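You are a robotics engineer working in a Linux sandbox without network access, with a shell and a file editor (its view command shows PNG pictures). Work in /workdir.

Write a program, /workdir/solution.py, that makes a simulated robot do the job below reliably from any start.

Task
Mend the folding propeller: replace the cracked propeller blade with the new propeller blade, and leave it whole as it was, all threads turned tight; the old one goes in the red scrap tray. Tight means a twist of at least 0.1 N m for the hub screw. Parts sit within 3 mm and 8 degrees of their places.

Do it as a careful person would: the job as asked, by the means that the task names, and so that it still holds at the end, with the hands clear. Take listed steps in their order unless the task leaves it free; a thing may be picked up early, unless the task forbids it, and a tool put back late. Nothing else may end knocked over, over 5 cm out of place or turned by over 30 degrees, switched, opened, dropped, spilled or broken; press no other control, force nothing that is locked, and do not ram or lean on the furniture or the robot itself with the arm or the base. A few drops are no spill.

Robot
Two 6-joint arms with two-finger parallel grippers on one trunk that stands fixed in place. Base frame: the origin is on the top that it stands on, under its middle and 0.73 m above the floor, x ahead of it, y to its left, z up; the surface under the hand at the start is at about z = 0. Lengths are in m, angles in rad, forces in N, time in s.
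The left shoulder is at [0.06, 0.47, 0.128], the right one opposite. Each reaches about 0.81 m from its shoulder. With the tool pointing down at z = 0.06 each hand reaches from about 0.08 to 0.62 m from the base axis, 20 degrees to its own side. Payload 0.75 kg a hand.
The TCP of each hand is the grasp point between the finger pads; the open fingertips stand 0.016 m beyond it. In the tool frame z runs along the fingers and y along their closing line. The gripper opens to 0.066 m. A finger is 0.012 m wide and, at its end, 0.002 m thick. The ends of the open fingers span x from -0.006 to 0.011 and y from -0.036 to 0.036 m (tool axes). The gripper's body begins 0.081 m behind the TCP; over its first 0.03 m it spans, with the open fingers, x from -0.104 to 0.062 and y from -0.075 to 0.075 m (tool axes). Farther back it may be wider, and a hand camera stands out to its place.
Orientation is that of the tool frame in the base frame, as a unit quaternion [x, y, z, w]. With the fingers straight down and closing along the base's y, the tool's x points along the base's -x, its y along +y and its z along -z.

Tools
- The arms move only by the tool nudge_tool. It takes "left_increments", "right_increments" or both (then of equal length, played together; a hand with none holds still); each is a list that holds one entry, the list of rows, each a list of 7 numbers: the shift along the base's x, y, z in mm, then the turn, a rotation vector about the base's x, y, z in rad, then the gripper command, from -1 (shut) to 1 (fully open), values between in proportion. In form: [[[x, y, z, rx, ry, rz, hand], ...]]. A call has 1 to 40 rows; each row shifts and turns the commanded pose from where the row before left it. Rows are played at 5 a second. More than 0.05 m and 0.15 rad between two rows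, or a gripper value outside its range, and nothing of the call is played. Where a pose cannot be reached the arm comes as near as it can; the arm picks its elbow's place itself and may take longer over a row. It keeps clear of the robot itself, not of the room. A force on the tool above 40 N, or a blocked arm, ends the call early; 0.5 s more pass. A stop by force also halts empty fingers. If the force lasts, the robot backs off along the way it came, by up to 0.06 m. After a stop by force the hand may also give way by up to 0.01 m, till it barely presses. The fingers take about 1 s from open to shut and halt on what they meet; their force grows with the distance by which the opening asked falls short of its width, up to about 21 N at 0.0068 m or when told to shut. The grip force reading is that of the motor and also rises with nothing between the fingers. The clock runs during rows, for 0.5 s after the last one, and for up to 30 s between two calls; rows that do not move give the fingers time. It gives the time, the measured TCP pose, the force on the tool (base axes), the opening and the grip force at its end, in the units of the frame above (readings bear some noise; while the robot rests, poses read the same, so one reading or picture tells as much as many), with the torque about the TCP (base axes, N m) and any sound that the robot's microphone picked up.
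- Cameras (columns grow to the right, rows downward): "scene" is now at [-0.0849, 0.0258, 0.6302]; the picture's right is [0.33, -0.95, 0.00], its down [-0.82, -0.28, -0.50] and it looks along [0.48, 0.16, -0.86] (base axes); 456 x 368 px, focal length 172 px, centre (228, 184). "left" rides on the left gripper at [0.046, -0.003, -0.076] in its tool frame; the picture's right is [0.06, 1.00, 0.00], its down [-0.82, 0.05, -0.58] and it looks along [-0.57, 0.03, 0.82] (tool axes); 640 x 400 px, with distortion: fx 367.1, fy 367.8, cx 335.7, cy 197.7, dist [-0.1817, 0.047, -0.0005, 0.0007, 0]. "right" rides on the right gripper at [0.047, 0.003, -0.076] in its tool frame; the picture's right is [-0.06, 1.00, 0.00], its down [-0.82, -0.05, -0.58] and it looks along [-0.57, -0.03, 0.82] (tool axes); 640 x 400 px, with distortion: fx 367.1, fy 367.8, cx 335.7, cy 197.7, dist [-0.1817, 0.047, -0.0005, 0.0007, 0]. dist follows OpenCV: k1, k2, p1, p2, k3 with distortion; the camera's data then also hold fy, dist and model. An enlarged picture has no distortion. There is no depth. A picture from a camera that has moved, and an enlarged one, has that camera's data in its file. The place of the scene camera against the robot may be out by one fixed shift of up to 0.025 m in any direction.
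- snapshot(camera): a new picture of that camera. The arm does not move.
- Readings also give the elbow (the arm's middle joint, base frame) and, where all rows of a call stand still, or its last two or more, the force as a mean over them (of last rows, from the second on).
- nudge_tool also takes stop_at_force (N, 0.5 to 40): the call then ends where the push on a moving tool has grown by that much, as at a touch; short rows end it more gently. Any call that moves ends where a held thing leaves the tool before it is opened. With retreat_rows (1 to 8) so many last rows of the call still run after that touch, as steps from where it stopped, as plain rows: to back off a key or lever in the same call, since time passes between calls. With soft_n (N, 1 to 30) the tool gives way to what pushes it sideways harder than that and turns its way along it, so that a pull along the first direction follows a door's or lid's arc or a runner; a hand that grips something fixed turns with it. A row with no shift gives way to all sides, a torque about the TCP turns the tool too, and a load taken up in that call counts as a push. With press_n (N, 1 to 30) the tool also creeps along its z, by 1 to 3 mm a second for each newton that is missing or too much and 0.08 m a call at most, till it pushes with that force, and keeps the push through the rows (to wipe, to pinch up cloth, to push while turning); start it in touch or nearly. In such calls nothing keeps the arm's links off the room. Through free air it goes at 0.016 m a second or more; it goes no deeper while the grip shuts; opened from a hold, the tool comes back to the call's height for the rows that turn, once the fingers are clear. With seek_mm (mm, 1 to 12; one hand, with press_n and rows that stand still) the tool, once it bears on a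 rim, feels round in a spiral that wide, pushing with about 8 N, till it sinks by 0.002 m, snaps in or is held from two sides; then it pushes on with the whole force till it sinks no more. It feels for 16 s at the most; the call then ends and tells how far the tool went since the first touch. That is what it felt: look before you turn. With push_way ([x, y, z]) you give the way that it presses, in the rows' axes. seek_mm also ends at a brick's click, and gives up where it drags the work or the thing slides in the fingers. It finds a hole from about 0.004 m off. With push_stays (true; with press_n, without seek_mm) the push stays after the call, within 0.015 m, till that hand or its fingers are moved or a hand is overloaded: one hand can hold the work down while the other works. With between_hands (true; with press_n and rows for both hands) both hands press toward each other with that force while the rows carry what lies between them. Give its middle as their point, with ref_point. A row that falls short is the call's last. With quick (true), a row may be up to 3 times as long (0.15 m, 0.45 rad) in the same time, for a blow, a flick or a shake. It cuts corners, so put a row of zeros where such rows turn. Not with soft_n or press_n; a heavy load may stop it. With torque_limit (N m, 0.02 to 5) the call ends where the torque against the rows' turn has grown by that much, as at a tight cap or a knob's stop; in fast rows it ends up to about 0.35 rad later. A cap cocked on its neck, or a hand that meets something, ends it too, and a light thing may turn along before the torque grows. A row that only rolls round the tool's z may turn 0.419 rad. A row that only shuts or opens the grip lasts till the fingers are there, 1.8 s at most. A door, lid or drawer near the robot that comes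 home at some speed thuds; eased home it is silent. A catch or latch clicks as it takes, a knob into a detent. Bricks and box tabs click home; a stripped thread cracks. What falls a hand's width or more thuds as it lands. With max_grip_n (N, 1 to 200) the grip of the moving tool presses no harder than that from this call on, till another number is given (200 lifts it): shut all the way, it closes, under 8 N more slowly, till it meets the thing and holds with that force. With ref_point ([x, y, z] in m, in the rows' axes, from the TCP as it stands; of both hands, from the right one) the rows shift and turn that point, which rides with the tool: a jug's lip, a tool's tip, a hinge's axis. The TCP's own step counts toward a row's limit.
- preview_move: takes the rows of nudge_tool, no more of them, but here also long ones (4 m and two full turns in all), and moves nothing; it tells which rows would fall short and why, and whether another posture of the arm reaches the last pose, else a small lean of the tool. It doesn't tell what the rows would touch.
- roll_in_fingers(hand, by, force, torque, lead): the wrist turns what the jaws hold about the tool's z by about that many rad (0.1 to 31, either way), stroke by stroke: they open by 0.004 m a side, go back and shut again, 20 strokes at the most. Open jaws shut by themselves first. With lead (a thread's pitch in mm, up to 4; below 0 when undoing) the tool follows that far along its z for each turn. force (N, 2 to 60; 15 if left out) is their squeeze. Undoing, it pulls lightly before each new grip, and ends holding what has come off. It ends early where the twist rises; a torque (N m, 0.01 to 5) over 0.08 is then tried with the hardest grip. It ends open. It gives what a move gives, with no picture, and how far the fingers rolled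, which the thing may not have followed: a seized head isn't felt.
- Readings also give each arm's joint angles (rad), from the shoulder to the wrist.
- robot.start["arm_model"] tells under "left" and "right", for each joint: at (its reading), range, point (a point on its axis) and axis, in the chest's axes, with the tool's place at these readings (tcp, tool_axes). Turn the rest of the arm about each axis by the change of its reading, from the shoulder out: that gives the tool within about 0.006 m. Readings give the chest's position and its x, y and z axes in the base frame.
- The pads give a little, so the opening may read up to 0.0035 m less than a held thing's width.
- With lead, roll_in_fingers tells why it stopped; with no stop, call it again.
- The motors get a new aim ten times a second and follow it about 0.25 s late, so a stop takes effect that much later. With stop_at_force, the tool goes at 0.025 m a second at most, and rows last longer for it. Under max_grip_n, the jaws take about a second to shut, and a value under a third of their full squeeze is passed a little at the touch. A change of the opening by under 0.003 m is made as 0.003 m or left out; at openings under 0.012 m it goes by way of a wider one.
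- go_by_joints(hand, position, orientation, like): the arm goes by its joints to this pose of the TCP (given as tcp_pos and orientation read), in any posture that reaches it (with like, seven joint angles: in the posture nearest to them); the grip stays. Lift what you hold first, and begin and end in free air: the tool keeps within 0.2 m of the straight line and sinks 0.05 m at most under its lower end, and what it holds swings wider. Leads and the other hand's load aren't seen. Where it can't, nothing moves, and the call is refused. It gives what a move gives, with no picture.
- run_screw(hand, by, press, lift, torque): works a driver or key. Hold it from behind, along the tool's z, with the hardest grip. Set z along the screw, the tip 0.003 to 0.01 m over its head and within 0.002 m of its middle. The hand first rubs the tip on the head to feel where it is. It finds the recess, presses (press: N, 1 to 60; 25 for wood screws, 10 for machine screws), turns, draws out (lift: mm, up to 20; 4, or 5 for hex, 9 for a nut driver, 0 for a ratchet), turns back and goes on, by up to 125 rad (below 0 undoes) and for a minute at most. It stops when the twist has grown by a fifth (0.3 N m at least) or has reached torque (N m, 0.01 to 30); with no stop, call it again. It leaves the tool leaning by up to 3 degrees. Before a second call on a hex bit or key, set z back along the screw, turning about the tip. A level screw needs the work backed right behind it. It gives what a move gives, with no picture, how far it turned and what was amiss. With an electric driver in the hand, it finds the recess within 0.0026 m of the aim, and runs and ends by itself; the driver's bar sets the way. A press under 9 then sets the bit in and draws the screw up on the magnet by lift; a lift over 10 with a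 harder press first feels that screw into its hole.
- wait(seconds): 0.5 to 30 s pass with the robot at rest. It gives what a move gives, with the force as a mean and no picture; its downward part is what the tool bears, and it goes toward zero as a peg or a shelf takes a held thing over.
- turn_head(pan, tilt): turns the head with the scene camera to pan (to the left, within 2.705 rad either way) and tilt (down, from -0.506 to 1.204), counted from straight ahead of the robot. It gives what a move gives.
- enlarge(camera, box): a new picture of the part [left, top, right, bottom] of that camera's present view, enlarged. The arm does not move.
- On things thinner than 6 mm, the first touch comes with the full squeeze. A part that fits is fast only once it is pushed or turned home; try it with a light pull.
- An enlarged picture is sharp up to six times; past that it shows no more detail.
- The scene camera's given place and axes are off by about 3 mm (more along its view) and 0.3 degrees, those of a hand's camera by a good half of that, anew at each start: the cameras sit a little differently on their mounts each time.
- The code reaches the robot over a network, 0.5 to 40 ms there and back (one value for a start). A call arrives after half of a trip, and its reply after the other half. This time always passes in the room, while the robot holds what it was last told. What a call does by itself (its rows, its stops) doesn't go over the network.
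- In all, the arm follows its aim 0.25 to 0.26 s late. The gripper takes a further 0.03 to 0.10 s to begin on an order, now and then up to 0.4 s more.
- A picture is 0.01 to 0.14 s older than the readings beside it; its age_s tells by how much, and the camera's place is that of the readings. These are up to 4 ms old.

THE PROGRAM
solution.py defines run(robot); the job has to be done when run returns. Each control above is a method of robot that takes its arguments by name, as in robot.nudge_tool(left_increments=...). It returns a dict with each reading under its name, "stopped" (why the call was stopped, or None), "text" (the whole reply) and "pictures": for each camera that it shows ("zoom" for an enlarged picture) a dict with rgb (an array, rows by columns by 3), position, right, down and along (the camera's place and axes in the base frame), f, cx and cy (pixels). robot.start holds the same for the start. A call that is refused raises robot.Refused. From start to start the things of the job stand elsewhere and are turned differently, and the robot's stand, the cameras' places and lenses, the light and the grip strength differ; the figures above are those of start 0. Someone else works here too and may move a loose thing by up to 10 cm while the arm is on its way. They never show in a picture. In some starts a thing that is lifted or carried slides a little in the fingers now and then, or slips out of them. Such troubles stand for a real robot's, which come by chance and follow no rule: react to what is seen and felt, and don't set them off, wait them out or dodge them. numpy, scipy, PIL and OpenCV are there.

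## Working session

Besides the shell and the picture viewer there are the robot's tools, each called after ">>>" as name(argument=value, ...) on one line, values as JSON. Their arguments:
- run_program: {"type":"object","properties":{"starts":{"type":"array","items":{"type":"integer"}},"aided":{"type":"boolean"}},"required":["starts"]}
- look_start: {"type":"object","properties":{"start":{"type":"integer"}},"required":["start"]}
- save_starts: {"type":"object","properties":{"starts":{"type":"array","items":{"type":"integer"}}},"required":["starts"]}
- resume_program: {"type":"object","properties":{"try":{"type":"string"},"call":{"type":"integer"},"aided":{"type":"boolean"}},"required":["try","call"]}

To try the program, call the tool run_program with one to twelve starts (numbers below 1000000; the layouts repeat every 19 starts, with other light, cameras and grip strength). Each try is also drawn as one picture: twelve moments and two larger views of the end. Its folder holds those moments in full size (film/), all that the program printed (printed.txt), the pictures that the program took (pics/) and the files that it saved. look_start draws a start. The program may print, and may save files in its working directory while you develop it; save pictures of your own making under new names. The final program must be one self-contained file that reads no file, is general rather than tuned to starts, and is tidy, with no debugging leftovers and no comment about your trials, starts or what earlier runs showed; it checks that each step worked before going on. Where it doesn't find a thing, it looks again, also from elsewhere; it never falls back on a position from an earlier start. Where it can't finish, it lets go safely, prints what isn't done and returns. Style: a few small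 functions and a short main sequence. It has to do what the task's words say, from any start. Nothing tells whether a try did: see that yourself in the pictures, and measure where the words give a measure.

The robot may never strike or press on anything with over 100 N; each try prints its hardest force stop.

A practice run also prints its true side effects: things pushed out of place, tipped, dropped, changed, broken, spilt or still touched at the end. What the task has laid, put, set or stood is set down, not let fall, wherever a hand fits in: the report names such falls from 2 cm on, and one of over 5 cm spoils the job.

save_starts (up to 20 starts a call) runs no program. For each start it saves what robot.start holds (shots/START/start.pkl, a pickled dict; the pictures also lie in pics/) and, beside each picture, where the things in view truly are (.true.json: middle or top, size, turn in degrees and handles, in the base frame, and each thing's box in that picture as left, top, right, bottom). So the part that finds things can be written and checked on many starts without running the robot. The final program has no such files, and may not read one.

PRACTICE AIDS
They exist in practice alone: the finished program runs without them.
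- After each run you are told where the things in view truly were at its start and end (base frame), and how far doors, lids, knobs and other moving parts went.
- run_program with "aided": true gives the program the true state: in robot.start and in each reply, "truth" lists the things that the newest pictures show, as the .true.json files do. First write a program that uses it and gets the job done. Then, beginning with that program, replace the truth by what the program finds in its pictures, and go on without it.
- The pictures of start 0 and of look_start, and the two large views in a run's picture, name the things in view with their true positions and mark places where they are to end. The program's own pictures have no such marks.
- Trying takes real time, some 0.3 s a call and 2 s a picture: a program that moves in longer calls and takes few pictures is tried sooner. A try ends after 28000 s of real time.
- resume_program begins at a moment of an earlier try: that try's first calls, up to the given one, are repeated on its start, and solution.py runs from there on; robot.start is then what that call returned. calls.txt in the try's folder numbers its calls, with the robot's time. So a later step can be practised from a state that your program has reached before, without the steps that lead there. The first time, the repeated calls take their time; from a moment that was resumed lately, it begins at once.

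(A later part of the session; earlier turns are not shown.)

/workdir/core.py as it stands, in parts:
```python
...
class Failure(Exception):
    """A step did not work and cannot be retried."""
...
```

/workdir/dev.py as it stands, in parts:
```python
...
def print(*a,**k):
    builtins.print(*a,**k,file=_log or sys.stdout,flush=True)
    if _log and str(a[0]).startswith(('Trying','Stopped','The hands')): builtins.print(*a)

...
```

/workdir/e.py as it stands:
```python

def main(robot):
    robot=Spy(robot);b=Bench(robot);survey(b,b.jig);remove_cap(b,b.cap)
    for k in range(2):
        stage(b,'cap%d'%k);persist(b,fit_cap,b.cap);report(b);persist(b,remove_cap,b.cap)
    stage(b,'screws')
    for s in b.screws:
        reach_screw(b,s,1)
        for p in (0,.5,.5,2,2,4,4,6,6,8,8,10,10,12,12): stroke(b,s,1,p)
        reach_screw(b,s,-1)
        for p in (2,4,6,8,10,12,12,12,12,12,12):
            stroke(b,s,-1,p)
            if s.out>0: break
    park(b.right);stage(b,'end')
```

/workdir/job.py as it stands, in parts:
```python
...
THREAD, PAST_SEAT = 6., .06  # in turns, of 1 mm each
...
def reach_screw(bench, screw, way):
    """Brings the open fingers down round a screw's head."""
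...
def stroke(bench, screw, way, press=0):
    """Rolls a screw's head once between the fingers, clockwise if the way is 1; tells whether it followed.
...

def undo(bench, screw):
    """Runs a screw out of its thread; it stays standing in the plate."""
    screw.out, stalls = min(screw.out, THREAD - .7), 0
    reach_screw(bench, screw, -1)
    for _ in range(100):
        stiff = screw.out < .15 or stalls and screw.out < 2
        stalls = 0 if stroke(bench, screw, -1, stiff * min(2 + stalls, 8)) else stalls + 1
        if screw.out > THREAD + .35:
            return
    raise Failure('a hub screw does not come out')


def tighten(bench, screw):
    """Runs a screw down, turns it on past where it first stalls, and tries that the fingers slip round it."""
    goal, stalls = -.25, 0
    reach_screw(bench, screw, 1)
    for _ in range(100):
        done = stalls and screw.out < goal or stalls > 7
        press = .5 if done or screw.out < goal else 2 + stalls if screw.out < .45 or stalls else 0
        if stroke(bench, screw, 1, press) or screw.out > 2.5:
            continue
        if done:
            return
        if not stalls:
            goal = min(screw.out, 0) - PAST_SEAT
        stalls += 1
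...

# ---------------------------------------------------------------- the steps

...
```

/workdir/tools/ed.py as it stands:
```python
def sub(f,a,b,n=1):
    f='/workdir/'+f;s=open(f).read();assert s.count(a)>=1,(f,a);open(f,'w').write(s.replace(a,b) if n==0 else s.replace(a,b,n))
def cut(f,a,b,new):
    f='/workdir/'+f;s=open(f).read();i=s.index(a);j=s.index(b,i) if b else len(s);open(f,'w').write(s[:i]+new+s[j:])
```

>>> run_program(starts=[0,3,15,1,4], aided=true)

```text
start 0: the program ran to its end; ended at 381 s after 324 calls; force stops 0; side effects: none; picture: runs/085_start0/film.png
truly, at the start (base frame, m): propeller blade middle [0.305, 0.096, 0.067], turned 90.0 degrees; propeller blade middle [0.125, 0.093, 0.005], turned -66.0 degrees; hub plate middle [0.305, 0.0, 0.08], turned -90.0 degrees; spinner cap middle [0.305, 0.0, 0.094], turned -90.0 degrees; cracked propeller blade middle [0.305, -0.096, 0.067], turned -90.0 degrees; scrap top [0.42, 0.22, 0.004], turned -90.0 degrees; red scrap tray middle [0.42, 0.22, 0.011], turned -90.0 degrees; screw block middle [0.43, 0.017, 0.004], turned -120.0 degrees; propeller leaflet middle [0.589, 0.02, 0.133], turned -89.0 degrees; cross screwdriver middle [0.115, -0.178, 0.015], turned 106.0 degrees; gimbal yoke middle [0.57, -0.33, 0.033], turned -92.0 degrees; camera lens middle [0.41, 0.455, 0.015], turned -90.0 degrees; lens cap middle [0.225, 0.455, 0.006], turned -90.0 degrees
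truly, at the end (base frame, m): propeller blade middle [0.305, 0.096, 0.067], turned 90.0 degrees; propeller blade middle [0.125, 0.093, 0.005], turned -66.0 degrees; hub plate middle [0.305, 0.0, 0.08], turned -90.0 degrees; spinner cap middle [0.305, 0.0, 0.094], turned -90.0 degrees; cracked propeller blade middle [0.305, -0.096, 0.067], turned -90.0 degrees; scrap top [0.42, 0.22, 0.004], turned -90.0 degrees; screw block middle [0.43, 0.017, 0.004], turned -120.0 degrees; lens cap middle [0.225, 0.455, 0.006], turned -90.0 degrees; camera lens middle [0.41, 0.455, 0.015], turned -90.0 degrees; red scrap tray middle [0.42, 0.22, 0.011], turned -90.0 degrees; propeller leaflet middle [0.589, 0.02, 0.133], turned -89.0 degrees; cross screwdriver middle [0.115, -0.178, 0.015], turned 106.0 degrees; large silver thumb nut middle [0.225, 0.53, 0.007], turned -90.0 degrees; survey camera middle [0.41, 0.565, 0.022], turned -90.0 degrees; pan motor middle [0.225, 0.605, 0.01], turned -90.0 degrees; gimbal yoke middle [0.57, -0.33, 0.033], turned -92.0 degrees
Trying again: the spinner cap has left the fingers
Trying again: the spinner cap has left the fingers
Trying again: the spinner cap has left the fingers
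Trying again: the spinner cap has left the fingers
Trying again: the spinner cap has left the fingers
Trying again: the spinner cap has left the fingers
CRASH Failure('it went wrong too often')

start 3: the program ran to its end; ended at 553 s after 476 calls; force stops 0; side effects: none; picture: runs/085_start3/film.png
truly, at the start (base frame, m): propeller blade middle [0.255, 0.046, 0.067], turned 90.0 degrees; propeller blade middle [0.19, 0.233, 0.005], turned -125.0 degrees; hub plate middle [0.255, -0.05, 0.08], turned -90.0 degrees; spinner cap middle [0.255, -0.05, 0.094], turned -90.0 degrees; cracked propeller blade middle [0.255, -0.146, 0.067], turned -90.0 degrees; scrap top [0.347, 0.028, 0.004], turned -89.0 degrees; propeller leaflet middle [0.519, 0.016, 0.133], turned -92.0 degrees; red scrap tray middle [0.347, 0.028, 0.011], turned -89.0 degrees; screw block middle [0.347, -0.211, 0.004], turned -62.0 degrees; cross screwdriver middle [0.115, -0.156, 0.015], turned 61.0 degrees; camera lens middle [0.36, 0.405, 0.015], turned -90.0 degrees; gimbal yoke middle [0.52, -0.38, 0.033], turned -92.0 degrees; lens cap middle [0.175, 0.405, 0.006], turned -90.0 degrees
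truly, at the end (base frame, m): propeller blade middle [0.256, 0.046, 0.067], turned 89.0 degrees; propeller blade middle [0.19, 0.233, 0.005], turned -125.0 degrees; hub plate middle [0.255, -0.05, 0.08], turned -90.0 degrees; hub screw middle [0.255, -0.032, 0.073], turned -78.0 degrees; hub screw middle [0.255, -0.068, 0.073], turned -81.0 degrees; spinner cap middle [0.403, -0.296, 0.018], turned -75.0 degrees; cracked propeller blade middle [0.255, -0.146, 0.067], turned -90.0 degrees; scrap top [0.347, 0.028, 0.004], turned -89.0 degrees; camera lens middle [0.36, 0.405, 0.015], turned -90.0 degrees; lens cap middle [0.175, 0.405, 0.006], turned -90.0 degrees; screw block middle [0.347, -0.211, 0.004], turned -62.0 degrees; survey camera middle [0.36, 0.515, 0.022], turned -90.0 degrees; large silver thumb nut middle [0.175, 0.48, 0.007], turned -90.0 degrees; gimbal yoke middle [0.52, -0.38, 0.033], turned -92.0 degrees; pan motor middle [0.175, 0.555, 0.01], turned -90.0 degrees; cross screwdriver middle [0.115, -0.156, 0.015], turned 61.0 degrees

start 15: the program ran to its end; ended at 789 s after 662 calls; force stops 0; side effects: none; picture: runs/085_start15/film.png
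truly, at the start (base frame, m): propeller blade middle [0.305, -0.004, 0.067], turned 90.0 degrees; propeller blade middle [0.129, 0.074, 0.005], turned -79.0 degrees; hub plate middle [0.305, -0.1, 0.08], turned -90.0 degrees; spinner cap middle [0.305, -0.1, 0.094], turned -90.0 degrees; cracked propeller blade middle [0.305, -0.196, 0.067], turned -90.0 degrees; scrap top [0.42, 0.12, 0.004], turned -90.0 degrees; red scrap tray middle [0.42, 0.12, 0.011], turned -90.0 degrees; screw block middle [0.419, -0.137, 0.004], turned -107.0 degrees; cross screwdriver middle [0.123, -0.203, 0.015], turned 111.0 degrees; propeller leaflet middle [0.578, -0.121, 0.133], turned -90.0 degrees; camera lens middle [0.41, 0.355, 0.015], turned -90.0 degrees; lens cap middle [0.225, 0.355, 0.006], turned -90.0 degrees; large silver thumb nut middle [0.225, 0.43, 0.007], turned -90.0 degrees; gimbal yoke middle [0.57, -0.43, 0.033], turned -92.0 degrees; survey camera middle [0.41, 0.465, 0.022], turned -90.0 degrees
truly, at the end (base frame, m): propeller blade middle [0.305, -0.004, 0.067], turned 90.0 degrees; propeller blade middle [0.129, 0.074, 0.005], turned -79.0 degrees; hub plate middle [0.305, -0.1, 0.08], turned -90.0 degrees; hub screw middle [0.305, -0.082, 0.073], turned -131.0 degrees; hub screw middle [0.305, -0.118, 0.073], turned -78.0 degrees; spinner cap middle [0.415, -0.352, 0.018], turned -78.0 degrees; cracked propeller blade middle [0.305, -0.196, 0.067], turned -90.0 degrees; scrap top [0.42, 0.12, 0.004], turned -90.0 degrees; lens cap middle [0.225, 0.355, 0.006], turned -90.0 degrees; camera lens middle [0.41, 0.355, 0.015], turned -90.0 degrees; large silver thumb nut middle [0.225, 0.43, 0.007], turned -90.0 degrees; survey camera middle [0.41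, 0.465, 0.022], turned -90.0 degrees; pan motor middle [0.225, 0.505, 0.01], turned -90.0 degrees; cross screwdriver middle [0.123, -0.203, 0.015], turned 111.0 degrees; screw block middle [0.419, -0.137, 0.004], turned -107.0 degrees; red scrap tray middle [0.42, 0.12, 0.011], turned -90.0 degrees
Trying again: the spinner cap has left the fingers
Trying again: the spinner cap has left the fingers
Trying again: the spinner cap has left the fingers
Trying again: the spinner cap has left the fingers
Trying again: the spinner cap has left the fingers

start 1: the program ran to its end; ended at 590 s after 524 calls; force stops 0; side effects: none; picture: runs/085_start1/film.png
truly, at the start (base frame, m): propeller blade middle [0.355, 0.046, 0.067], turned 90.0 degrees; propeller blade middle [0.194, 0.057, 0.005], turned -133.0 degrees; hub plate middle [0.355, -0.05, 0.08], turned -90.0 degrees; spinner cap middle [0.355, -0.05, 0.094], turned -90.0 degrees; cracked propeller blade middle [0.355, -0.146, 0.067], turned -90.0 degrees; scrap top [0.47, 0.17, 0.004], turned -90.0 degrees; red scrap tray middle [0.47, 0.17, 0.011], turned -90.0 degrees; cross screwdriver middle [0.173, -0.236, 0.015], turned 78.0 degrees; screw block middle [0.423, -0.137, 0.004], turned -96.0 degrees; lens cap middle [0.275, 0.405, 0.006], turned -90.0 degrees; camera lens middle [0.46, 0.405, 0.015], turned -90.0 degrees; propeller leaflet middle [0.639, -0.084, 0.133], turned -91.0 degrees; large silver thumb nut middle [0.275, 0.48, 0.007], turned -90.0 degrees
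truly, at the end (base frame, m): propeller blade middle [0.355, 0.046, 0.067], turned 90.0 degrees; propeller blade middle [0.194, 0.057, 0.005], turned -133.0 degrees; hub plate middle [0.355, -0.05, 0.08], turned -90.0 degrees; hub screw middle [0.355, -0.032, 0.073], turned -63.0 degrees; hub screw middle [0.355, -0.068, 0.073], turned -81.0 degrees; spinner cap middle [0.453, -0.453, 0.018], turned -103.0 degrees; cracked propeller blade middle [0.355, -0.146, 0.067], turned -90.0 degrees; scrap top [0.47, 0.17, 0.004], turned -90.0 degrees; lens cap middle [0.275, 0.405, 0.006], turned -90.0 degrees; large silver thumb nut middle [0.275, 0.48, 0.007], turned -90.0 degrees; cross screwdriver middle [0.173, -0.236, 0.015], turned 78.0 degrees; camera lens middle [0.46, 0.405, 0.015], turned -90.0 degrees; pan motor middle [0.275, 0.555, 0.01], turned -90.0 degrees; survey camera middle [0.46, 0.515, 0.022], turned -90.0 degrees; screw block middle [0.423, -0.137, 0.004], turned -96.0 degrees; red scrap tray middle [0.47, 0.17, 0.011], turned -90.0 degrees

start 4: the program ran to its end; ended at 849 s after 771 calls; force stops 0; side effects: none; picture: runs/085_start4/film.png
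truly, at the start (base frame, m): propeller blade middle [0.355, -0.054, 0.067], turned 90.0 degrees; propeller blade middle [0.162, -0.085, 0.005], turned -46.0 degrees; hub plate middle [0.355, -0.15, 0.08], turned -90.0 degrees; spinner cap middle [0.355, -0.15, 0.094], turned -90.0 degrees; cracked propeller blade middle [0.355, -0.246, 0.067], turned -90.0 degrees; scrap top [0.47, 0.07, 0.004], turned -90.0 degrees; red scrap tray middle [0.47, 0.07, 0.011], turned -90.0 degrees; cross screwdriver middle [0.269, -0.349, 0.015], turned 114.0 degrees; lens cap middle [0.275, 0.305, 0.006], turned -90.0 degrees; camera lens middle [0.46, 0.305, 0.015], turned -90.0 degrees; propeller leaflet middle [0.635, -0.139, 0.133], turned -92.0 degrees; screw block middle [0.462, -0.307, 0.004], turned -124.0 degrees; large silver thumb nut middle [0.275, 0.38, 0.007], turned -90.0 degrees
truly, at the end (base frame, m): propeller blade middle [0.353, -0.054, 0.067], turned 91.0 degrees; propeller blade middle [0.162, -0.085, 0.005], turned -46.0 degrees; hub plate middle [0.355, -0.15, 0.08], turned -90.0 degrees; hub screw middle [0.355, -0.132, 0.073], turned -130.0 degrees; hub screw middle [0.355, -0.168, 0.073], turned -86.0 degrees; spinner cap middle [0.446, -0.453, 0.018], turned -91.0 degrees; cracked propeller blade middle [0.355, -0.246, 0.067], turned -90.0 degrees; scrap top [0.47, 0.07, 0.004], turned -90.0 degrees; lens cap middle [0.275, 0.305, 0.006], turned -90.0 degrees; cross screwdriver middle [0.269, -0.349, 0.015], turned 114.0 degrees; large silver thumb nut middle [0.275, 0.38, 0.007], turned -90.0 degrees; pan motor middle [0.275, 0.455, 0.01], turned -90.0 degrees; camera lens middle [0.46, 0.305, 0.015], turned -90.0 degrees; screw block middle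 [0.462, -0.307, 0.004], turned -124.0 degrees; survey camera middle [0.46, 0.415, 0.022], turned -90.0 degrees; gimbal mounting plate middle [0.36, 0.58, 0.024], turned -90.0 degrees
Trying again: the spinner cap has left the fingers
Trying again: the spinner cap has left the fingers
Trying again: the spinner cap has left the fingers
Trying again: the spinner cap has left the fingers
Trying again: the spinner cap has left the fingers
```

```bash
cd /workdir && for s in 0 3 15 1 4; do echo S$s; awk '/===== cap0/{p=1} /===== screws/{p=0} p' runs/085_start$s/log.txt | grep -E '^in |^seated|^left|!!|False' | tr -s ' ' | sed 's/in hand spinner cap/H/; s/; the commanded.*//' | cut -c1-110 | head -${N:-13}; done
```

```text
S0
H [-0.4 -0. -1. 0.3 -0.6 -0. ] gap 27.6 [(305, 0, 120, -90, 0)]
in [-0.2 -0.1 1.9 0.6 0.4 -0.2] [-3.5, -5.5, -7.4] [(305, 0, 96, -90, 1)]
 !! right t112.3 snap
seated [ 0.3 0.8 -1.7 1.5 -0.1 -0.2] [4.0, 11.2, 13.6] [(305, 0, 94, -90, 0)]
left [-0.1 0.1 0. -0. 0. -0. ] [-0.1, 0.4, -0.1] [(305, 0, 94, -90, 0)]
 !! right t142.8 pop
H [-1.2 -0.1 4.1 0.6 -0.1 0.2] gap 26.7 [(407, -294, 42, -90, 0)]
H [ 0.3 0. 0.4 -0.1 -0.4 -0.1] gap 27.6 [(305, 1, 118, -90, 0)]
in [-1.6 -0.2 1.1 -0.3 0.1 0. ] [-2.5, -5.8, -3.9] [(305, 0, 96, -90, 1)]
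 !! right t196.4 snap
seated [ 0.1 0.8 -1.7 0.6 -0.4 -0.1] [1.5, 6.2, 10.9] [(305, 0, 94, -90, 0)]
left [-0.3 0.2 0. 0. -0. -0. ] [-7.0, -13.6, -5.9] [(305, 0, 94, -90, 0)]
 !! right t224.2 stopped in row 7 (right hand): the held thing left the tool
S3
H [ 1. -0. 1.6 0.2 -0.2 0. ] gap 27.0 [(255, -50, 120, -82, 0)]
in [ 0.3 0.3 2.6 0.2 0.1 -0.2] [3.8, 9.3, 1.5] [(255, -50, 96, -82, 1)]
 !! right t104.7 snap
seated [ 0.4 0.5 -0.6 1. -0.4 -0.3] [-1.3, -2.0, 16.1] [(255, -50, 94, -82, 0)]
left [-0.2 -0.1 0. 0. -0. 0. ] [0.9, 2.9, -1.2] [(255, -50, 94, -82, 0)]
 !! right t132.5 pop
H [ 0.5 0.1 -1.3 0. -0.7 -0.4] gap 27.0 [(404, -297, 49, -82, 0)]
H [-0.7 0. 0.7 -0.1 0.4 0.1] gap 27.0 [(254, -50, 124, -82, 0)]
in [-0.4 -0.1 2.3 -0. -0.2 -0.4] [-1.5, -3.2, -4.2] [(255, -50, 96, -82, 0)]
 !! right t183.9 snap
seated [ 0.2 1.1 0.4 1.1 -0.8 -0.7] [-2.8, -3.9, 14.4] [(255, -50, 94, -82, 0)]
left [-0.1 0.1 -0. -0. 0. 0.1] [-1.4, -4.1, -2.4] [(255, -50, 94, -82, 0)]
 !! right t210.3 pop
S15
H [ 0.4 0.1 0.8 0.2 -0.4 0.1] gap 27.4 [(304, -101, 122, -84, 0)]
in [-0.3 -0.5 2.5 -0.2 0.4 -0.2] [-0.3, -1.3, -2.3] [(305, -100, 95, -85, 0)]
 !! right t108.6 snap
seated [ 1. -0.3 -2.4 0.6 -0.3 -0.5] [-5.4, -8.8, 8.8] [(305, -100, 94, -85, 0)]
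left [ 0.1 -0.1 0. -0. -0. -0. ] [4.6, 6.0, 0.6] [(305, -100, 94, -85, 0)]
 !! right t134.9 stopped in row 8 (right hand): the held thing left the tool
 !! right t164.0 stopped in row 8 (right hand): the held thing left the tool
 !! right t192.9 stopped in row 8 (right hand): the held thing left the tool
 !! right t221.6 stopped in row 8 (right hand): the held thing left the tool
 !! right t253.0 stopped in row 9 (right hand): the held thing left the tool
 !! right t281.2 pop
H [-2.2 -0.3 3.9 0.2 -0.6 0.1] gap 26.2 [(437, -461, 44, -79, 2)]
H [-0. 0.3 -0.3 -0.1 -0. 0.1] gap 26.8 [(304, -100, 121, -79, 0)]
S1
H [-0.8 0.1 0.4 0. -0.4 -0. ] gap 27.4 [(353, -50, 124, -90, 0)]
in [-0.1 0.3 1.5 -0.1 0.1 -0. ] [1.6, 3.4, -0.6] [(355, -50, 95, -90, 1)]
 !! right t105.2 snap
seated [ 0.5 0.2 0.3 0.5 -0.4 0. ] [-0.1, 1.1, 17.3] [(355, -50, 94, -90, 0)]
left [-0. 0. 0. -0. 0. -0.] [1.7, 3.4, -1.8] [(355, -50, 94, -90, 0)]
 !! right t132.4 pop
H [-2.5 -0. -0.7 -0.1 -1.4 -0.2] gap 26.7 [(457, -454, 45, -102, 3)]
H [-0.3 0. -0.3 -0. -0.4 0.1] gap 26.7 [(355, -49, 124, -103, 1)]
 fit37 propeller jig False 11 112 rel [-0. 0. 0. 0. -0. 0.] at [350.6 -53.7 -0.1 0. -0.1 -0.4]
in [ 0.2 -0.5 2. -0.1 0.1 -0.1] [0.7, 0.9, -2.4] [(355, -50, 95, -103, 1)]
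 !! right t187.4 snap
seated [ 1.1 0.7 -0.2 0.9 -0.6 -0.1] [-0.2, 0.1, 14.4] [(355, -50, 94, -103, 0)]
left [ 0.2 -0.1 -0. -0. 0. -0. ] [1.8, 3.0, -0.8] [(355, -50, 94, -103, 0)]
S4
H [-1.3 -0. -0.8 -0.1 -0.4 -0. ] gap 27.6 [(354, -150, 124, -90, 0)]
in [-0.2 0.2 1.4 -0.3 0.3 -0.1] [0.0, -1.3, -2.8] [(354, -150, 96, -91, 1)]
 !! right t100.2 snap
seated [ 2.2 0.3 -3.1 0.4 -0.6 -0.3] [0.1, 0.8, 14.7] [(355, -150, 94, -91, 0)]
left [-0.1 0.1 -0. 0. 0. 0. ] [-2.1, -3.2, -2.9] [(355, -150, 94, -91, 0)]
 !! right t127.3 pop
H [ 0.1 -0.1 4.2 -0.2 -0.4 -0.2] gap 26.6 [(436, -432, 46, -91, 0)]
H [ 0.3 -0.1 0.8 0. -0.4 -0.1] gap 27.4 [(354, -149, 125, -91, 0)]
in [-0.3 0.8 2.3 0.6 -0.1 0.1] [0.0, 1.8, -2.8] [(355, -151, 96, -91, 1)]
 !! right t180.3 snap
seated [ 1.3 1.2 -5.2 1.4 -0.9 0.1] [3.3, 5.3, 12.3] [(355, -150, 94, -91, 0)]
left [-0. 0.2 0. -0. 0. 0. ] [-3.8, -5.2, -3.1] [(355, -150, 94, -91, 0)]
 !! right t204.5 stopped in row 8 (right hand): the held thing left the tool
```

```bash
cd /workdir && cat > tools/e1.py <<'E'
import re,sys,glob
for f in sorted(glob.glob('/workdir/runs/%s_start*/log.txt'%sys.argv[1])):
    o='';key=None;on=False
    for l in open(f):
        if l.startswith('===== screws'): on=True
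        if not on: continue
        if '!!' in l: o+='!' if 'left the tool' in l else '{%s}'%l[16:70].strip()
        m=re.match(r'  s (\S+) (\S+) out (\S+) h (\S+) sh (\S+) P(\S*) .* F(\S+)',l)
        if m:
            if key!=(m[1],m[2]): key=(m[1],m[2]);o+='\n  %s %s: '%key
            o+='P%s:%.0f(F%s) '%(m[6],-float(m[3])*360,m[7])
    print(f.split('/')[-2],o)
E
python3 tools/e1.py 085
```

```text
085_start0 
085_start1 
  -18 1: P0:11(F-3) P0.5:14(F0) P0.5:68(F-1) P2:72(F-2) P2:83(F-0) P4:86(F-2) P4:83(F0) P6:90(F-0) P6:90(F4) P8:101(F2) P8:101(F7) P10:101(F7) P10:101(F8) P12:101(F6) P12:101(F8) 
  -18 -1: P2:104(F4) P4:90(F-1) P6:90(F2) P8:86(F6) P10:47(F12) P12:-11(F14) 
  18 1: P0:14(F3) !P0.5:14(F-4) P0.5:14(F2) P2:65(F-2) !P2:65(F-1) P4:65(F-1) !P4:65(F-4) !P6:61(F0) P6:65(F8) P8:65(F10) P8:65(F1) P10:65(F4) P10:65(F0) P12:65(F-3) P12:65(F4) !
  18 -1: P2:65(F0) P4:25(F2) P6:-25(F3) 
085_start15 
  -18 1: P0:7(F-3) P0.5:7(F-2) P0.5:11(F2) P2:40(F2) P2:40(F-0) P4:47(F2) P4:54(F5) P6:65(F4) P6:65(F1) P8:68(F7) P8:72(F5) P10:72(F7) P10:76(F9) P12:76(F9) P12:79(F12) 
  -18 -1: P2:79(F-2) P4:76(F-1) P6:72(F4) P8:65(F7) P10:11(F9) P12:-11(F12) 
  18 1: P0:11(F-2) P0.5:18(F0) P0.5:22(F-4) P2:43(F3) P2:50(F1) P4:50(F3) P4:54(F4) P6:54(F4) P6:50(F4) P8:50(F4) P8:54(F7) P10:50(F3) P10:54(F3) P12:50(F2) P12:54(F4) 
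  18 -1: P2:50(F-0) !P4:50(F-2) !P6:47(F-0) P8:43(F4) !P10:43(F-2) !P12:47(F-1) P12:43(F11) P12:43(F9) P12:43(F13) P12:43(F12) P12:43(F13) 
085_start3 
  -18 1: P0:14(F-0) P0.5:14(F-1) P0.5:14(F0) P2:36(F-1) P2:36(F-1) P4:40(F-1) P4:72(F0) P6:90(F5) P6:97(F10) P8:97(F11) P8:97(F8) P10:97(F13) P10:97(F7) P12:97(F9) P12:97(F8) 
  -18 -1: P2:101(F-2) P4:97(F2) P6:50(F6) P8:-7(F12) 
  18 1: P0:36(F-2) P0.5:76(F1) P0.5:83(F-1) P2:86(F2) !P2:86(F0) P4:86(F5) !P4:90(F-0) P6:86(F3) P6:86(F2) P8:86(F4) P8:86(F1) P10:86(F7) P10:86(F5) P12:86(F7) P12:83(F8) !
  18 -1: P2:83(F-2) P4:50(F4) P6:25(F9) P8:-14(F6) 
085_start4 
  -18 1: P0:7(F1) P0.5:11(F2) P0.5:18(F2) !P2:18(F-1) P2:36(F5) P4:40(F4) P4:43(F0) P6:50(F3) P6:54(F6) P8:58(F6) P8:58(F5) P10:61(F8) P10:61(F10) P12:61(F11) P12:65(F11) 
  -18 -1: P2:65(F0) P4:65(F4) P6:58(F7) P8:43(F6) P10:-7(F12) 
  18 1: P0:11(F0) P0.5:32(F0) !P0.5:32(F-2) !P2:32(F0) P2:40(F1) !P4:40(F2) !P4:40(F-0) !P6:43(F-1) !P6:43(F0) P8:47(F8) P8:47(F4) P10:47(F5) P10:47(F4) P12:47(F4) P12:47(F3) !
  18 -1: P2:47(F-1) !P4:43(F-2) !P6:40(F-1) !P8:40(F-2) P10:40(F8) P12:40(F13) P12:40(F10) P12:40(F9) P12:40(F13) P12:40(F10) P12:40(F9) 
```

```bash
cd /workdir/tools && python3 - <<'E'
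from ed import *
cut('job.py','def undo(','# ---------------------------------------------------------------- the steps','''def undo(bench, screw):
    """Runs a screw out of its thread; it stays standing in the plate."""
    screw.out, stalls = min(screw.out, THREAD - .7), 0
    reach_screw(bench, screw, -1)
    for _ in range(100):
        stiff = screw.out < .15 or stalls > 0 and screw.out < 2
        stalls = 0 if stroke(bench, screw, -1, stiff * min(2 + 3 * stalls, 11)) else stalls + 1
        if screw.out > THREAD + .35:
            return
    raise Failure('a hub screw does not come out')


def tighten(bench, screw):
    """Runs a screw down and on past its seat, until the fingers slip round it however hard they bear on the plate."""
    stalls = 0
    reach_screw(bench, screw, 1)
    for _ in range(100):
        followed = stroke(bench, screw, 1, (screw.out < .45 or stalls > 0) * min(2 + 3 * stalls, 8))
        stalls = 0 if followed or screw.out > 2.5 else stalls + 1
        if stalls >= (3 if screw.out < -PAST_SEAT else 7):
            return
    raise Failure('a hub screw does not go in')


''')
E
cd ..; : > e.py; ./mk
```

```text
(no output)
```

>>> run_program(starts=[21,22,24,25,26,27,28,29], aided=true)

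```text
start 21: the program ran to its end; ended at 570 s after 462 calls; force stops 0; side effects: none; picture: runs/086_start21/film.png
truly, at the start (base frame, m): propeller blade middle [0.355, 0.046, 0.067], turned 90.0 degrees; propeller blade middle [0.185, 0.082, 0.005], turned 171.0 degrees; hub plate middle [0.355, -0.05, 0.08], turned -90.0 degrees; spinner cap middle [0.355, -0.05, 0.094], turned -90.0 degrees; cracked propeller blade middle [0.355, -0.146, 0.067], turned -90.0 degrees; scrap top [0.47, 0.17, 0.004], turned -90.0 degrees; red scrap tray middle [0.47, 0.17, 0.011], turned -90.0 degrees; screw block middle [0.455, -0.158, 0.004], turned -113.0 degrees; cross screwdriver middle [0.377, -0.308, 0.015], turned 45.0 degrees; lens cap middle [0.275, 0.405, 0.006], turned -90.0 degrees; propeller leaflet middle [0.626, -0.075, 0.133], turned -90.0 degrees; camera lens middle [0.46, 0.405, 0.015], turned -90.0 degrees; large silver thumb nut middle [0.275, 0.48, 0.007], turned -90.0 degrees
truly, at the end (base frame, m): propeller blade middle [0.355, 0.046, 0.067], turned 90.0 degrees; propeller blade middle [0.185, 0.082, 0.005], turned 171.0 degrees; hub plate middle [0.226, -0.139, 0.008], turned -90.0 degrees; hub screw middle [0.227, -0.121, 0.008], turned 76.0 degrees; hub screw middle [0.226, -0.158, 0.008], turned 80.0 degrees; spinner cap middle [0.428, -0.39, 0.018], turned -102.0 degrees; cracked propeller blade middle [0.401, -0.168, 0.012], turned -20.0 degrees; scrap top [0.47, 0.17, 0.004], turned -90.0 degrees; cross screwdriver middle [0.377, -0.308, 0.015], turned 45.0 degrees; lens cap middle [0.275, 0.405, 0.006], turned -90.0 degrees; large silver thumb nut middle [0.275, 0.48, 0.007], turned -90.0 degrees;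 camera lens middle [0.46, 0.405, 0.015], turned -90.0 degrees; pan motor middle [0.275, 0.555, 0.01], turned -90.0 degrees; survey camera middle [0.46, 0.515, 0.022], turned -90.0 degrees; red scrap tray middle [0.47, 0.17, 0.011], turned -90.0 degrees; screw block middle [0.455, -0.158, 0.004], turned -113.0 degrees
Trying again: the right arm was held up on its way: stopped in row 15 (right hand): the held thing left the tool; the commanded pose is now the measured one
Stopped, as the cracked blade cannot be brought into reach. Not done: put the cracked blade in the scrap tray; set the new blade on its pin; put the hub plate back; turn the screws tight; push the spinner cap on

start 22: the program ran to its end; ended at 1332 s after 1051 calls; force stops 0; side effects: none; picture: runs/086_start22/film.png
truly, at the start (base frame, m): propeller blade middle [0.255, 0.046, 0.067], turned 90.0 degrees; propeller blade middle [0.19, 0.233, 0.005], turned -125.0 degrees; hub plate middle [0.255, -0.05, 0.08], turned -90.0 degrees; spinner cap middle [0.255, -0.05, 0.094], turned -90.0 degrees; cracked propeller blade middle [0.255, -0.146, 0.067], turned -90.0 degrees; scrap top [0.347, 0.028, 0.004], turned -89.0 degrees; propeller leaflet middle [0.519, 0.015, 0.133], turned -92.0 degrees; red scrap tray middle [0.347, 0.028, 0.011], turned -89.0 degrees; screw block middle [0.347, -0.211, 0.004], turned -62.0 degrees; cross screwdriver middle [0.115, -0.156, 0.015], turned 61.0 degrees; gimbal yoke middle [0.52, -0.38, 0.033], turned -92.0 degrees; camera lens middle [0.36, 0.405, 0.015], turned -90.0 degrees; lens cap middle [0.175, 0.405, 0.006], turned -90.0 degrees
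truly, at the end (base frame, m): propeller blade middle [0.255, 0.046, 0.067], turned 90.0 degrees; propeller blade middle [0.254, -0.146, 0.067], turned -90.0 degrees; hub plate middle [0.255, -0.05, 0.08], turned -88.0 degrees; spinner cap middle [0.255, -0.05, 0.094], turned -89.0 degrees; cracked propeller blade middle [0.347, 0.028, 0.009], turned 90.0 degrees; scrap top [0.347, 0.028, 0.004], turned -89.0 degrees; camera lens middle [0.36, 0.405, 0.015], turned -90.0 degrees; screw block middle [0.347, -0.211, 0.004], turned -62.0 degrees; lens cap middle [0.175, 0.405, 0.006], turned -90.0 degrees; survey camera middle [0.36, 0.515, 0.022], turned -90.0 degrees; large silver thumb nut middle [0.175, 0.48, 0.007], turned -90.0 degrees; gimbal yoke middle [0.52, -0.38, 0.033], turned -92.0 degrees; cross screwdriver middle [0.115, -0.156, 0.015], turned 61.0 degrees; pan motor middle [0.175, 0.555, 0.01], turned -90.0 degrees; red scrap tray middle [0.347, 0.028, 0.011], turned -89.0 degrees; propeller leaflet middle [0.519, 0.015, 0.133], turned -92.0 degrees

start 24: the program ran to its end; ended at 817 s after 653 calls; force stops 0; side effects: none; picture: runs/086_start24/film.png
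truly, at the start (base frame, m): propeller blade middle [0.305, 0.046, 0.067], turned 90.0 degrees; propeller blade middle [0.061, 0.144, 0.005], turned 33.0 degrees; hub plate middle [0.305, -0.05, 0.08], turned -90.0 degrees; spinner cap middle [0.305, -0.05, 0.094], turned -90.0 degrees; cracked propeller blade middle [0.305, -0.146, 0.067], turned -90.0 degrees; scrap top [0.42, 0.17, 0.004], turned -90.0 degrees; screw block middle [0.402, -0.201, 0.004], turned -113.0 degrees; cross screwdriver middle [0.134, -0.133, 0.015], turned 118.0 degrees; propeller leaflet middle [0.594, -0.029, 0.133], turned -90.0 degrees; red scrap tray middle [0.42, 0.17, 0.011], turned -90.0 degrees; gimbal yoke middle [0.57, -0.38, 0.033], turned -92.0 degrees; lens cap middle [0.225, 0.405, 0.006], turned -90.0 degrees
truly, at the end (base frame, m): propeller blade middle [0.305, 0.046, 0.067], turned 90.0 degrees; propeller blade middle [0.065, 0.133, 0.002], turned 46.0 degrees; hub plate middle [0.418, -0.451, 0.008], turned -90.0 degrees; hub screw middle [0.42, -0.433, 0.008], turned 40.0 degrees; hub screw middle [0.419, -0.469, 0.008], turned 67.0 degrees; spinner cap middle [0.423, -0.351, 0.018], turned -90.0 degrees; cracked propeller blade middle [0.421, 0.174, 0.009], turned 90.0 degrees; scrap top [0.42, 0.17, 0.004], turned -90.0 degrees; lens cap middle [0.225, 0.405, 0.006], turned -90.0 degrees; camera lens middle [0.41, 0.405, 0.015], turned -90.0 degrees; large silver thumb nut middle [0.225, 0.48, 0.007], turned -90.0 degrees; screw block middle [0.402, -0.201, 0.004], turned -113.0 degrees; survey camera middle [0.41, 0.515, 0.022], turned -90.0 degrees; red scrap tray middle [0.42, 0.17, 0.011], turned -90.0 degrees; pan motor middle [0.225, 0.555, 0.01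], turned -90.0 degrees; cross screwdriver middle [0.134, -0.133, 0.015], turned 118.0 degrees
Trying again: the cracked blade is not where it was
Trying again: the fingers missed the new blade
Trying again: the fingers missed the new blade
Trying again: the fingers missed the new blade
Trying again: the fingers missed the new blade
Trying again: the fingers missed the new blade
Trying again: the fingers missed the new blade
Stopped, as it went wrong too often. Not done: set the new blade on its pin; put the hub plate back; turn the screws tight; push the spinner cap on

start 25: the program ran to its end; ended at 1352 s after 1059 calls; force stops 0; side effects: none; picture: runs/086_start25/film.png
truly, at the start (base frame, m): propeller blade middle [0.305, 0.046, 0.067], turned 90.0 degrees; propeller blade middle [0.142, 0.074, 0.005], turned -128.0 degrees; hub plate middle [0.305, -0.05, 0.08], turned -90.0 degrees; spinner cap middle [0.305, -0.05, 0.094], turned -90.0 degrees; cracked propeller blade middle [0.305, -0.146, 0.067], turned -90.0 degrees; scrap top [0.42, 0.17, 0.004], turned -90.0 degrees; red scrap tray middle [0.42, 0.17, 0.011], turned -90.0 degrees; cross screwdriver middle [0.156, -0.258, 0.015], turned 79.0 degrees; screw block middle [0.386, -0.032, 0.004], turned -77.0 degrees; propeller leaflet middle [0.581, 0.012, 0.133], turned -88.0 degrees; camera lens middle [0.41, 0.405, 0.015], turned -90.0 degrees; lens cap middle [0.225, 0.405, 0.006], turned -90.0 degrees; gimbal yoke middle [0.57, -0.38, 0.033], turned -92.0 degrees; large silver thumb nut middle [0.225, 0.48, 0.007], turned -90.0 degrees
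truly, at the end (base frame, m): propeller blade middle [0.305, 0.046, 0.067], turned 90.0 degrees; propeller blade middle [0.304, -0.146, 0.067], turned -90.0 degrees; hub plate middle [0.306, -0.05, 0.08], turned -88.0 degrees; spinner cap middle [0.305, -0.05, 0.094], turned -91.0 degrees; cracked propeller blade middle [0.421, 0.171, 0.009], turned 89.0 degrees; scrap top [0.42, 0.17, 0.004], turned -90.0 degrees; lens cap middle [0.225, 0.405, 0.006], turned -90.0 degrees; camera lens middle [0.41, 0.405, 0.015], turned -90.0 degrees; cross screwdriver middle [0.156, -0.258, 0.015], turned 79.0 degrees; large silver thumb nut middle [0.225, 0.48, 0.007], turned -90.0 degrees; red scrap tray middle [0.42, 0.17, 0.011], turned -90.0 degrees; survey camera middle [0.41, 0.515, 0.022], turned -90.0 degrees; pan motor middle [0.225, 0.555, 0.01], turned -90.0 degrees; gimbal yoke middle [0.57, -0.38, 0.033], turned -92.0 degrees; screw block middle [0.386, -0.032, 0.004], turned -77.0 degrees; gimbal mounting plate middle [0.31, 0.68, 0.024], turned -90.0 degrees

start 26: the program ran to its end; ended at 1308 s after 1003 calls; force stops 0; side effects: none; picture: runs/086_start26/film.png
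truly, at the start (base frame, m): propeller blade middle [0.355, 0.046, 0.067], turned 90.0 degrees; propeller blade middle [0.173, 0.041, 0.005], turned -155.0 degrees; hub plate middle [0.355, -0.05, 0.08], turned -90.0 degrees; spinner cap middle [0.355, -0.05, 0.094], turned -90.0 degrees; cracked propeller blade middle [0.355, -0.146, 0.067], turned -90.0 degrees; scrap top [0.47, 0.17, 0.004], turned -90.0 degrees; cross screwdriver middle [0.175, -0.215, 0.015], turned 52.0 degrees; screw block middle [0.459, -0.202, 0.004], turned -72.0 degrees; red scrap tray middle [0.47, 0.17, 0.011], turned -90.0 degrees; lens cap middle [0.275, 0.405, 0.006], turned -90.0 degrees; propeller leaflet middle [0.637, -0.043, 0.133], turned -91.0 degrees; camera lens middle [0.46, 0.405, 0.015], turned -90.0 degrees; large silver thumb nut middle [0.275, 0.48, 0.007], turned -90.0 degrees; gimbal yoke middle [0.62, -0.38, 0.033], turned -92.0 degrees
truly, at the end (base frame, m): propeller blade middle [0.355, 0.046, 0.067], turned 90.0 degrees; propeller blade middle [0.354, -0.146, 0.067], turned -91.0 degrees; hub plate middle [0.355, -0.05, 0.08], turned -87.0 degrees; spinner cap middle [0.355, -0.05, 0.094], turned -91.0 degrees; cracked propeller blade middle [0.472, 0.172, 0.009], turned -90.0 degrees; scrap top [0.47, 0.17, 0.004], turned -90.0 degrees; lens cap middle [0.275, 0.405, 0.006], turned -90.0 degrees; large silver thumb nut middle [0.275, 0.48, 0.007], turned -90.0 degrees; camera lens middle [0.46, 0.405, 0.015], turned -90.0 degrees; cross screwdriver middle [0.175, -0.215, 0.015], turned 52.0 degrees; screw block middle [0.459, -0.202, 0.004], turned -72.0 degrees; pan motor middle [0.275, 0.555, 0.01], turned -90.0 degrees; survey camera middle [0.46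, 0.515, 0.022], turned -90.0 degrees; red scrap tray middle [0.47, 0.17, 0.011], turned -90.0 degrees; gimbal yoke middle [0.62, -0.38, 0.033], turned -92.0 degrees; gimbal mounting plate middle [0.36, 0.68, 0.024], turned -90.0 degrees

start 27: the program ran to its end; ended at 1314 s after 1033 calls; force stops 0; side effects: none; picture: runs/086_start27/film.png
truly, at the start (base frame, m): propeller blade middle [0.355, 0.046, 0.067], turned 90.0 degrees; propeller blade middle [0.191, 0.049, 0.005], turned -26.0 degrees; hub plate middle [0.355, -0.05, 0.08], turned -90.0 degrees; spinner cap middle [0.355, -0.05, 0.094], turned -90.0 degrees; cracked propeller blade middle [0.355, -0.146, 0.067], turned -90.0 degrees; scrap top [0.47, 0.17, 0.004], turned -90.0 degrees; red scrap tray middle [0.47, 0.17, 0.011], turned -90.0 degrees; cross screwdriver middle [0.165, -0.235, 0.015], turned 67.0 degrees; screw block middle [0.462, -0.112, 0.004], turned -117.0 degrees; lens cap middle [0.275, 0.405, 0.006], turned -90.0 degrees; camera lens middle [0.46, 0.405, 0.015], turned -90.0 degrees; propeller leaflet middle [0.63, -0.029, 0.133], turned -93.0 degrees; large silver thumb nut middle [0.275, 0.48, 0.007], turned -90.0 degrees
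truly, at the end (base frame, m): propeller blade middle [0.355, 0.046, 0.067], turned 90.0 degrees; propeller blade middle [0.354, -0.146, 0.067], turned -91.0 degrees; hub plate middle [0.355, -0.05, 0.08], turned -86.0 degrees; spinner cap middle [0.355, -0.05, 0.094], turned -90.0 degrees; cracked propeller blade middle [0.469, 0.171, 0.009], turned -90.0 degrees; scrap top [0.47, 0.17, 0.004], turned -90.0 degrees; lens cap middle [0.275, 0.405, 0.006], turned -90.0 degrees; cross screwdriver middle [0.165, -0.235, 0.015], turned 67.0 degrees; large silver thumb nut middle [0.275, 0.48, 0.007], turned -90.0 degrees; camera lens middle [0.46, 0.405, 0.015], turned -90.0 degrees; pan motor middle [0.275, 0.555, 0.01], turned -90.0 degrees; survey camera middle [0.46, 0.515, 0.022], turned -90.0 degrees; red scrap tray middle [0.47, 0.17, 0.011], turned -90.0 degrees; screw block middle [0.462, -0.112, 0.004], turned -117.0 degrees; gimbal yoke middle [0.62, -0.38, 0.033], turned -92.0 degrees; gimbal mounting plate middle [0.36, 0.68, 0.024], turned -90.0 degrees

start 28: the program ran to its end; ended at 1417 s after 1180 calls; force stops 0; side effects: none; picture: runs/086_start28/film.png
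truly, at the start (base frame, m): propeller blade middle [0.255, 0.046, 0.067], turned 90.0 degrees; propeller blade middle [0.164, 0.031, 0.005], turned -69.0 degrees; spinner cap middle [0.255, -0.05, 0.094], turned -90.0 degrees; cracked propeller blade middle [0.255, -0.146, 0.067], turned -90.0 degrees; scrap top [0.37, 0.17, 0.004], turned -90.0 degrees; red scrap tray middle [0.37, 0.17, 0.011], turned -90.0 degrees; screw block middle [0.382, -0.201, 0.004], turned -83.0 degrees; propeller leaflet middle [0.531, -0.024, 0.133], turned -87.0 degrees; camera lens middle [0.36, 0.405, 0.015], turned -90.0 degrees; cross screwdriver middle [0.037, -0.174, 0.015], turned 102.0 degrees; gimbal yoke middle [0.52, -0.38, 0.033], turned -92.0 degrees; lens cap middle [0.175, 0.405, 0.006], turned -90.0 degrees
truly, at the end (base frame, m): propeller blade middle [0.255, 0.046, 0.067], turned 90.0 degrees; propeller blade middle [0.254, -0.146, 0.067], turned -91.0 degrees; hub plate middle [0.255, -0.05, 0.08], turned -87.0 degrees; spinner cap middle [0.255, -0.05, 0.094], turned -87.0 degrees; cracked propeller blade middle [0.37, 0.171, 0.009], turned 91.0 degrees; scrap top [0.37, 0.17, 0.004], turned -90.0 degrees; camera lens middle [0.36, 0.405, 0.015], turned -90.0 degrees; lens cap middle [0.175, 0.405, 0.006], turned -90.0 degrees; screw block middle [0.382, -0.201, 0.004], turned -83.0 degrees; survey camera middle [0.36, 0.515, 0.022], turned -90.0 degrees; red scrap tray middle [0.37, 0.17, 0.011], turned -90.0 degrees; large silver thumb nut middle [0.175, 0.48, 0.007], turned -90.0 degrees; gimbal yoke middle [0.52, -0.38, 0.033], turned -92.0 degrees; pan motor middle [0.175, 0.555, 0.01], turned -90.0 degrees; cross screwdriver middle [0.037, -0.174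, 0.015], turned 102.0 degrees; propeller leaflet middle [0.531, -0.024, 0.133], turned -87.0 degrees

start 29: the program ran to its end; ended at 1350 s after 1070 calls; force stops 0; side effects: none; picture: runs/086_start29/film.png
truly, at the start (base frame, m): propeller blade middle [0.305, -0.004, 0.067], turned 90.0 degrees; propeller blade middle [0.228, 0.184, 0.005], turned 71.0 degrees; hub plate middle [0.305, -0.1, 0.08], turned -90.0 degrees; spinner cap middle [0.305, -0.1, 0.094], turned -90.0 degrees; cracked propeller blade middle [0.305, -0.196, 0.067], turned -90.0 degrees; scrap top [0.42, 0.12, 0.004], turned -90.0 degrees; red scrap tray middle [0.42, 0.12, 0.011], turned -90.0 degrees; screw block middle [0.4, -0.156, 0.004], turned -108.0 degrees; propeller leaflet middle [0.583, -0.066, 0.133], turned -89.0 degrees; cross screwdriver middle [0.143, -0.237, 0.015], turned 109.0 degrees; gimbal yoke middle [0.57, -0.43, 0.033], turned -92.0 degrees; camera lens middle [0.41, 0.355, 0.015], turned -90.0 degrees; lens cap middle [0.225, 0.355, 0.006], turned -90.0 degrees
truly, at the end (base frame, m): propeller blade middle [0.305, -0.004, 0.067], turned 90.0 degrees; propeller blade middle [0.304, -0.196, 0.067], turned -91.0 degrees; hub plate middle [0.305, -0.1, 0.08], turned -88.0 degrees; spinner cap middle [0.305, -0.1, 0.094], turned -89.0 degrees; cracked propeller blade middle [0.423, 0.125, 0.009], turned -87.0 degrees; scrap top [0.42, 0.12, 0.004], turned -90.0 degrees; lens cap middle [0.225, 0.355, 0.006], turned -90.0 degrees; camera lens middle [0.41, 0.355, 0.015], turned -90.0 degrees; large silver thumb nut middle [0.225, 0.43, 0.007], turned -90.0 degrees; survey camera middle [0.41, 0.465, 0.022], turned -90.0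 degrees; cross screwdriver middle [0.143, -0.237, 0.015], turned 109.0 degrees; pan motor middle [0.225, 0.505, 0.01], turned -90.0 degrees; screw block middle [0.4, -0.156, 0.004], turned -108.0 degrees; red scrap tray middle [0.42, 0.12, 0.011], turned -90.0 degrees; gimbal yoke middle [0.57, -0.43, 0.033], turned -92.0 degrees; gimbal mounting plate middle [0.31, 0.63, 0.024], turned -90.0 degrees
```

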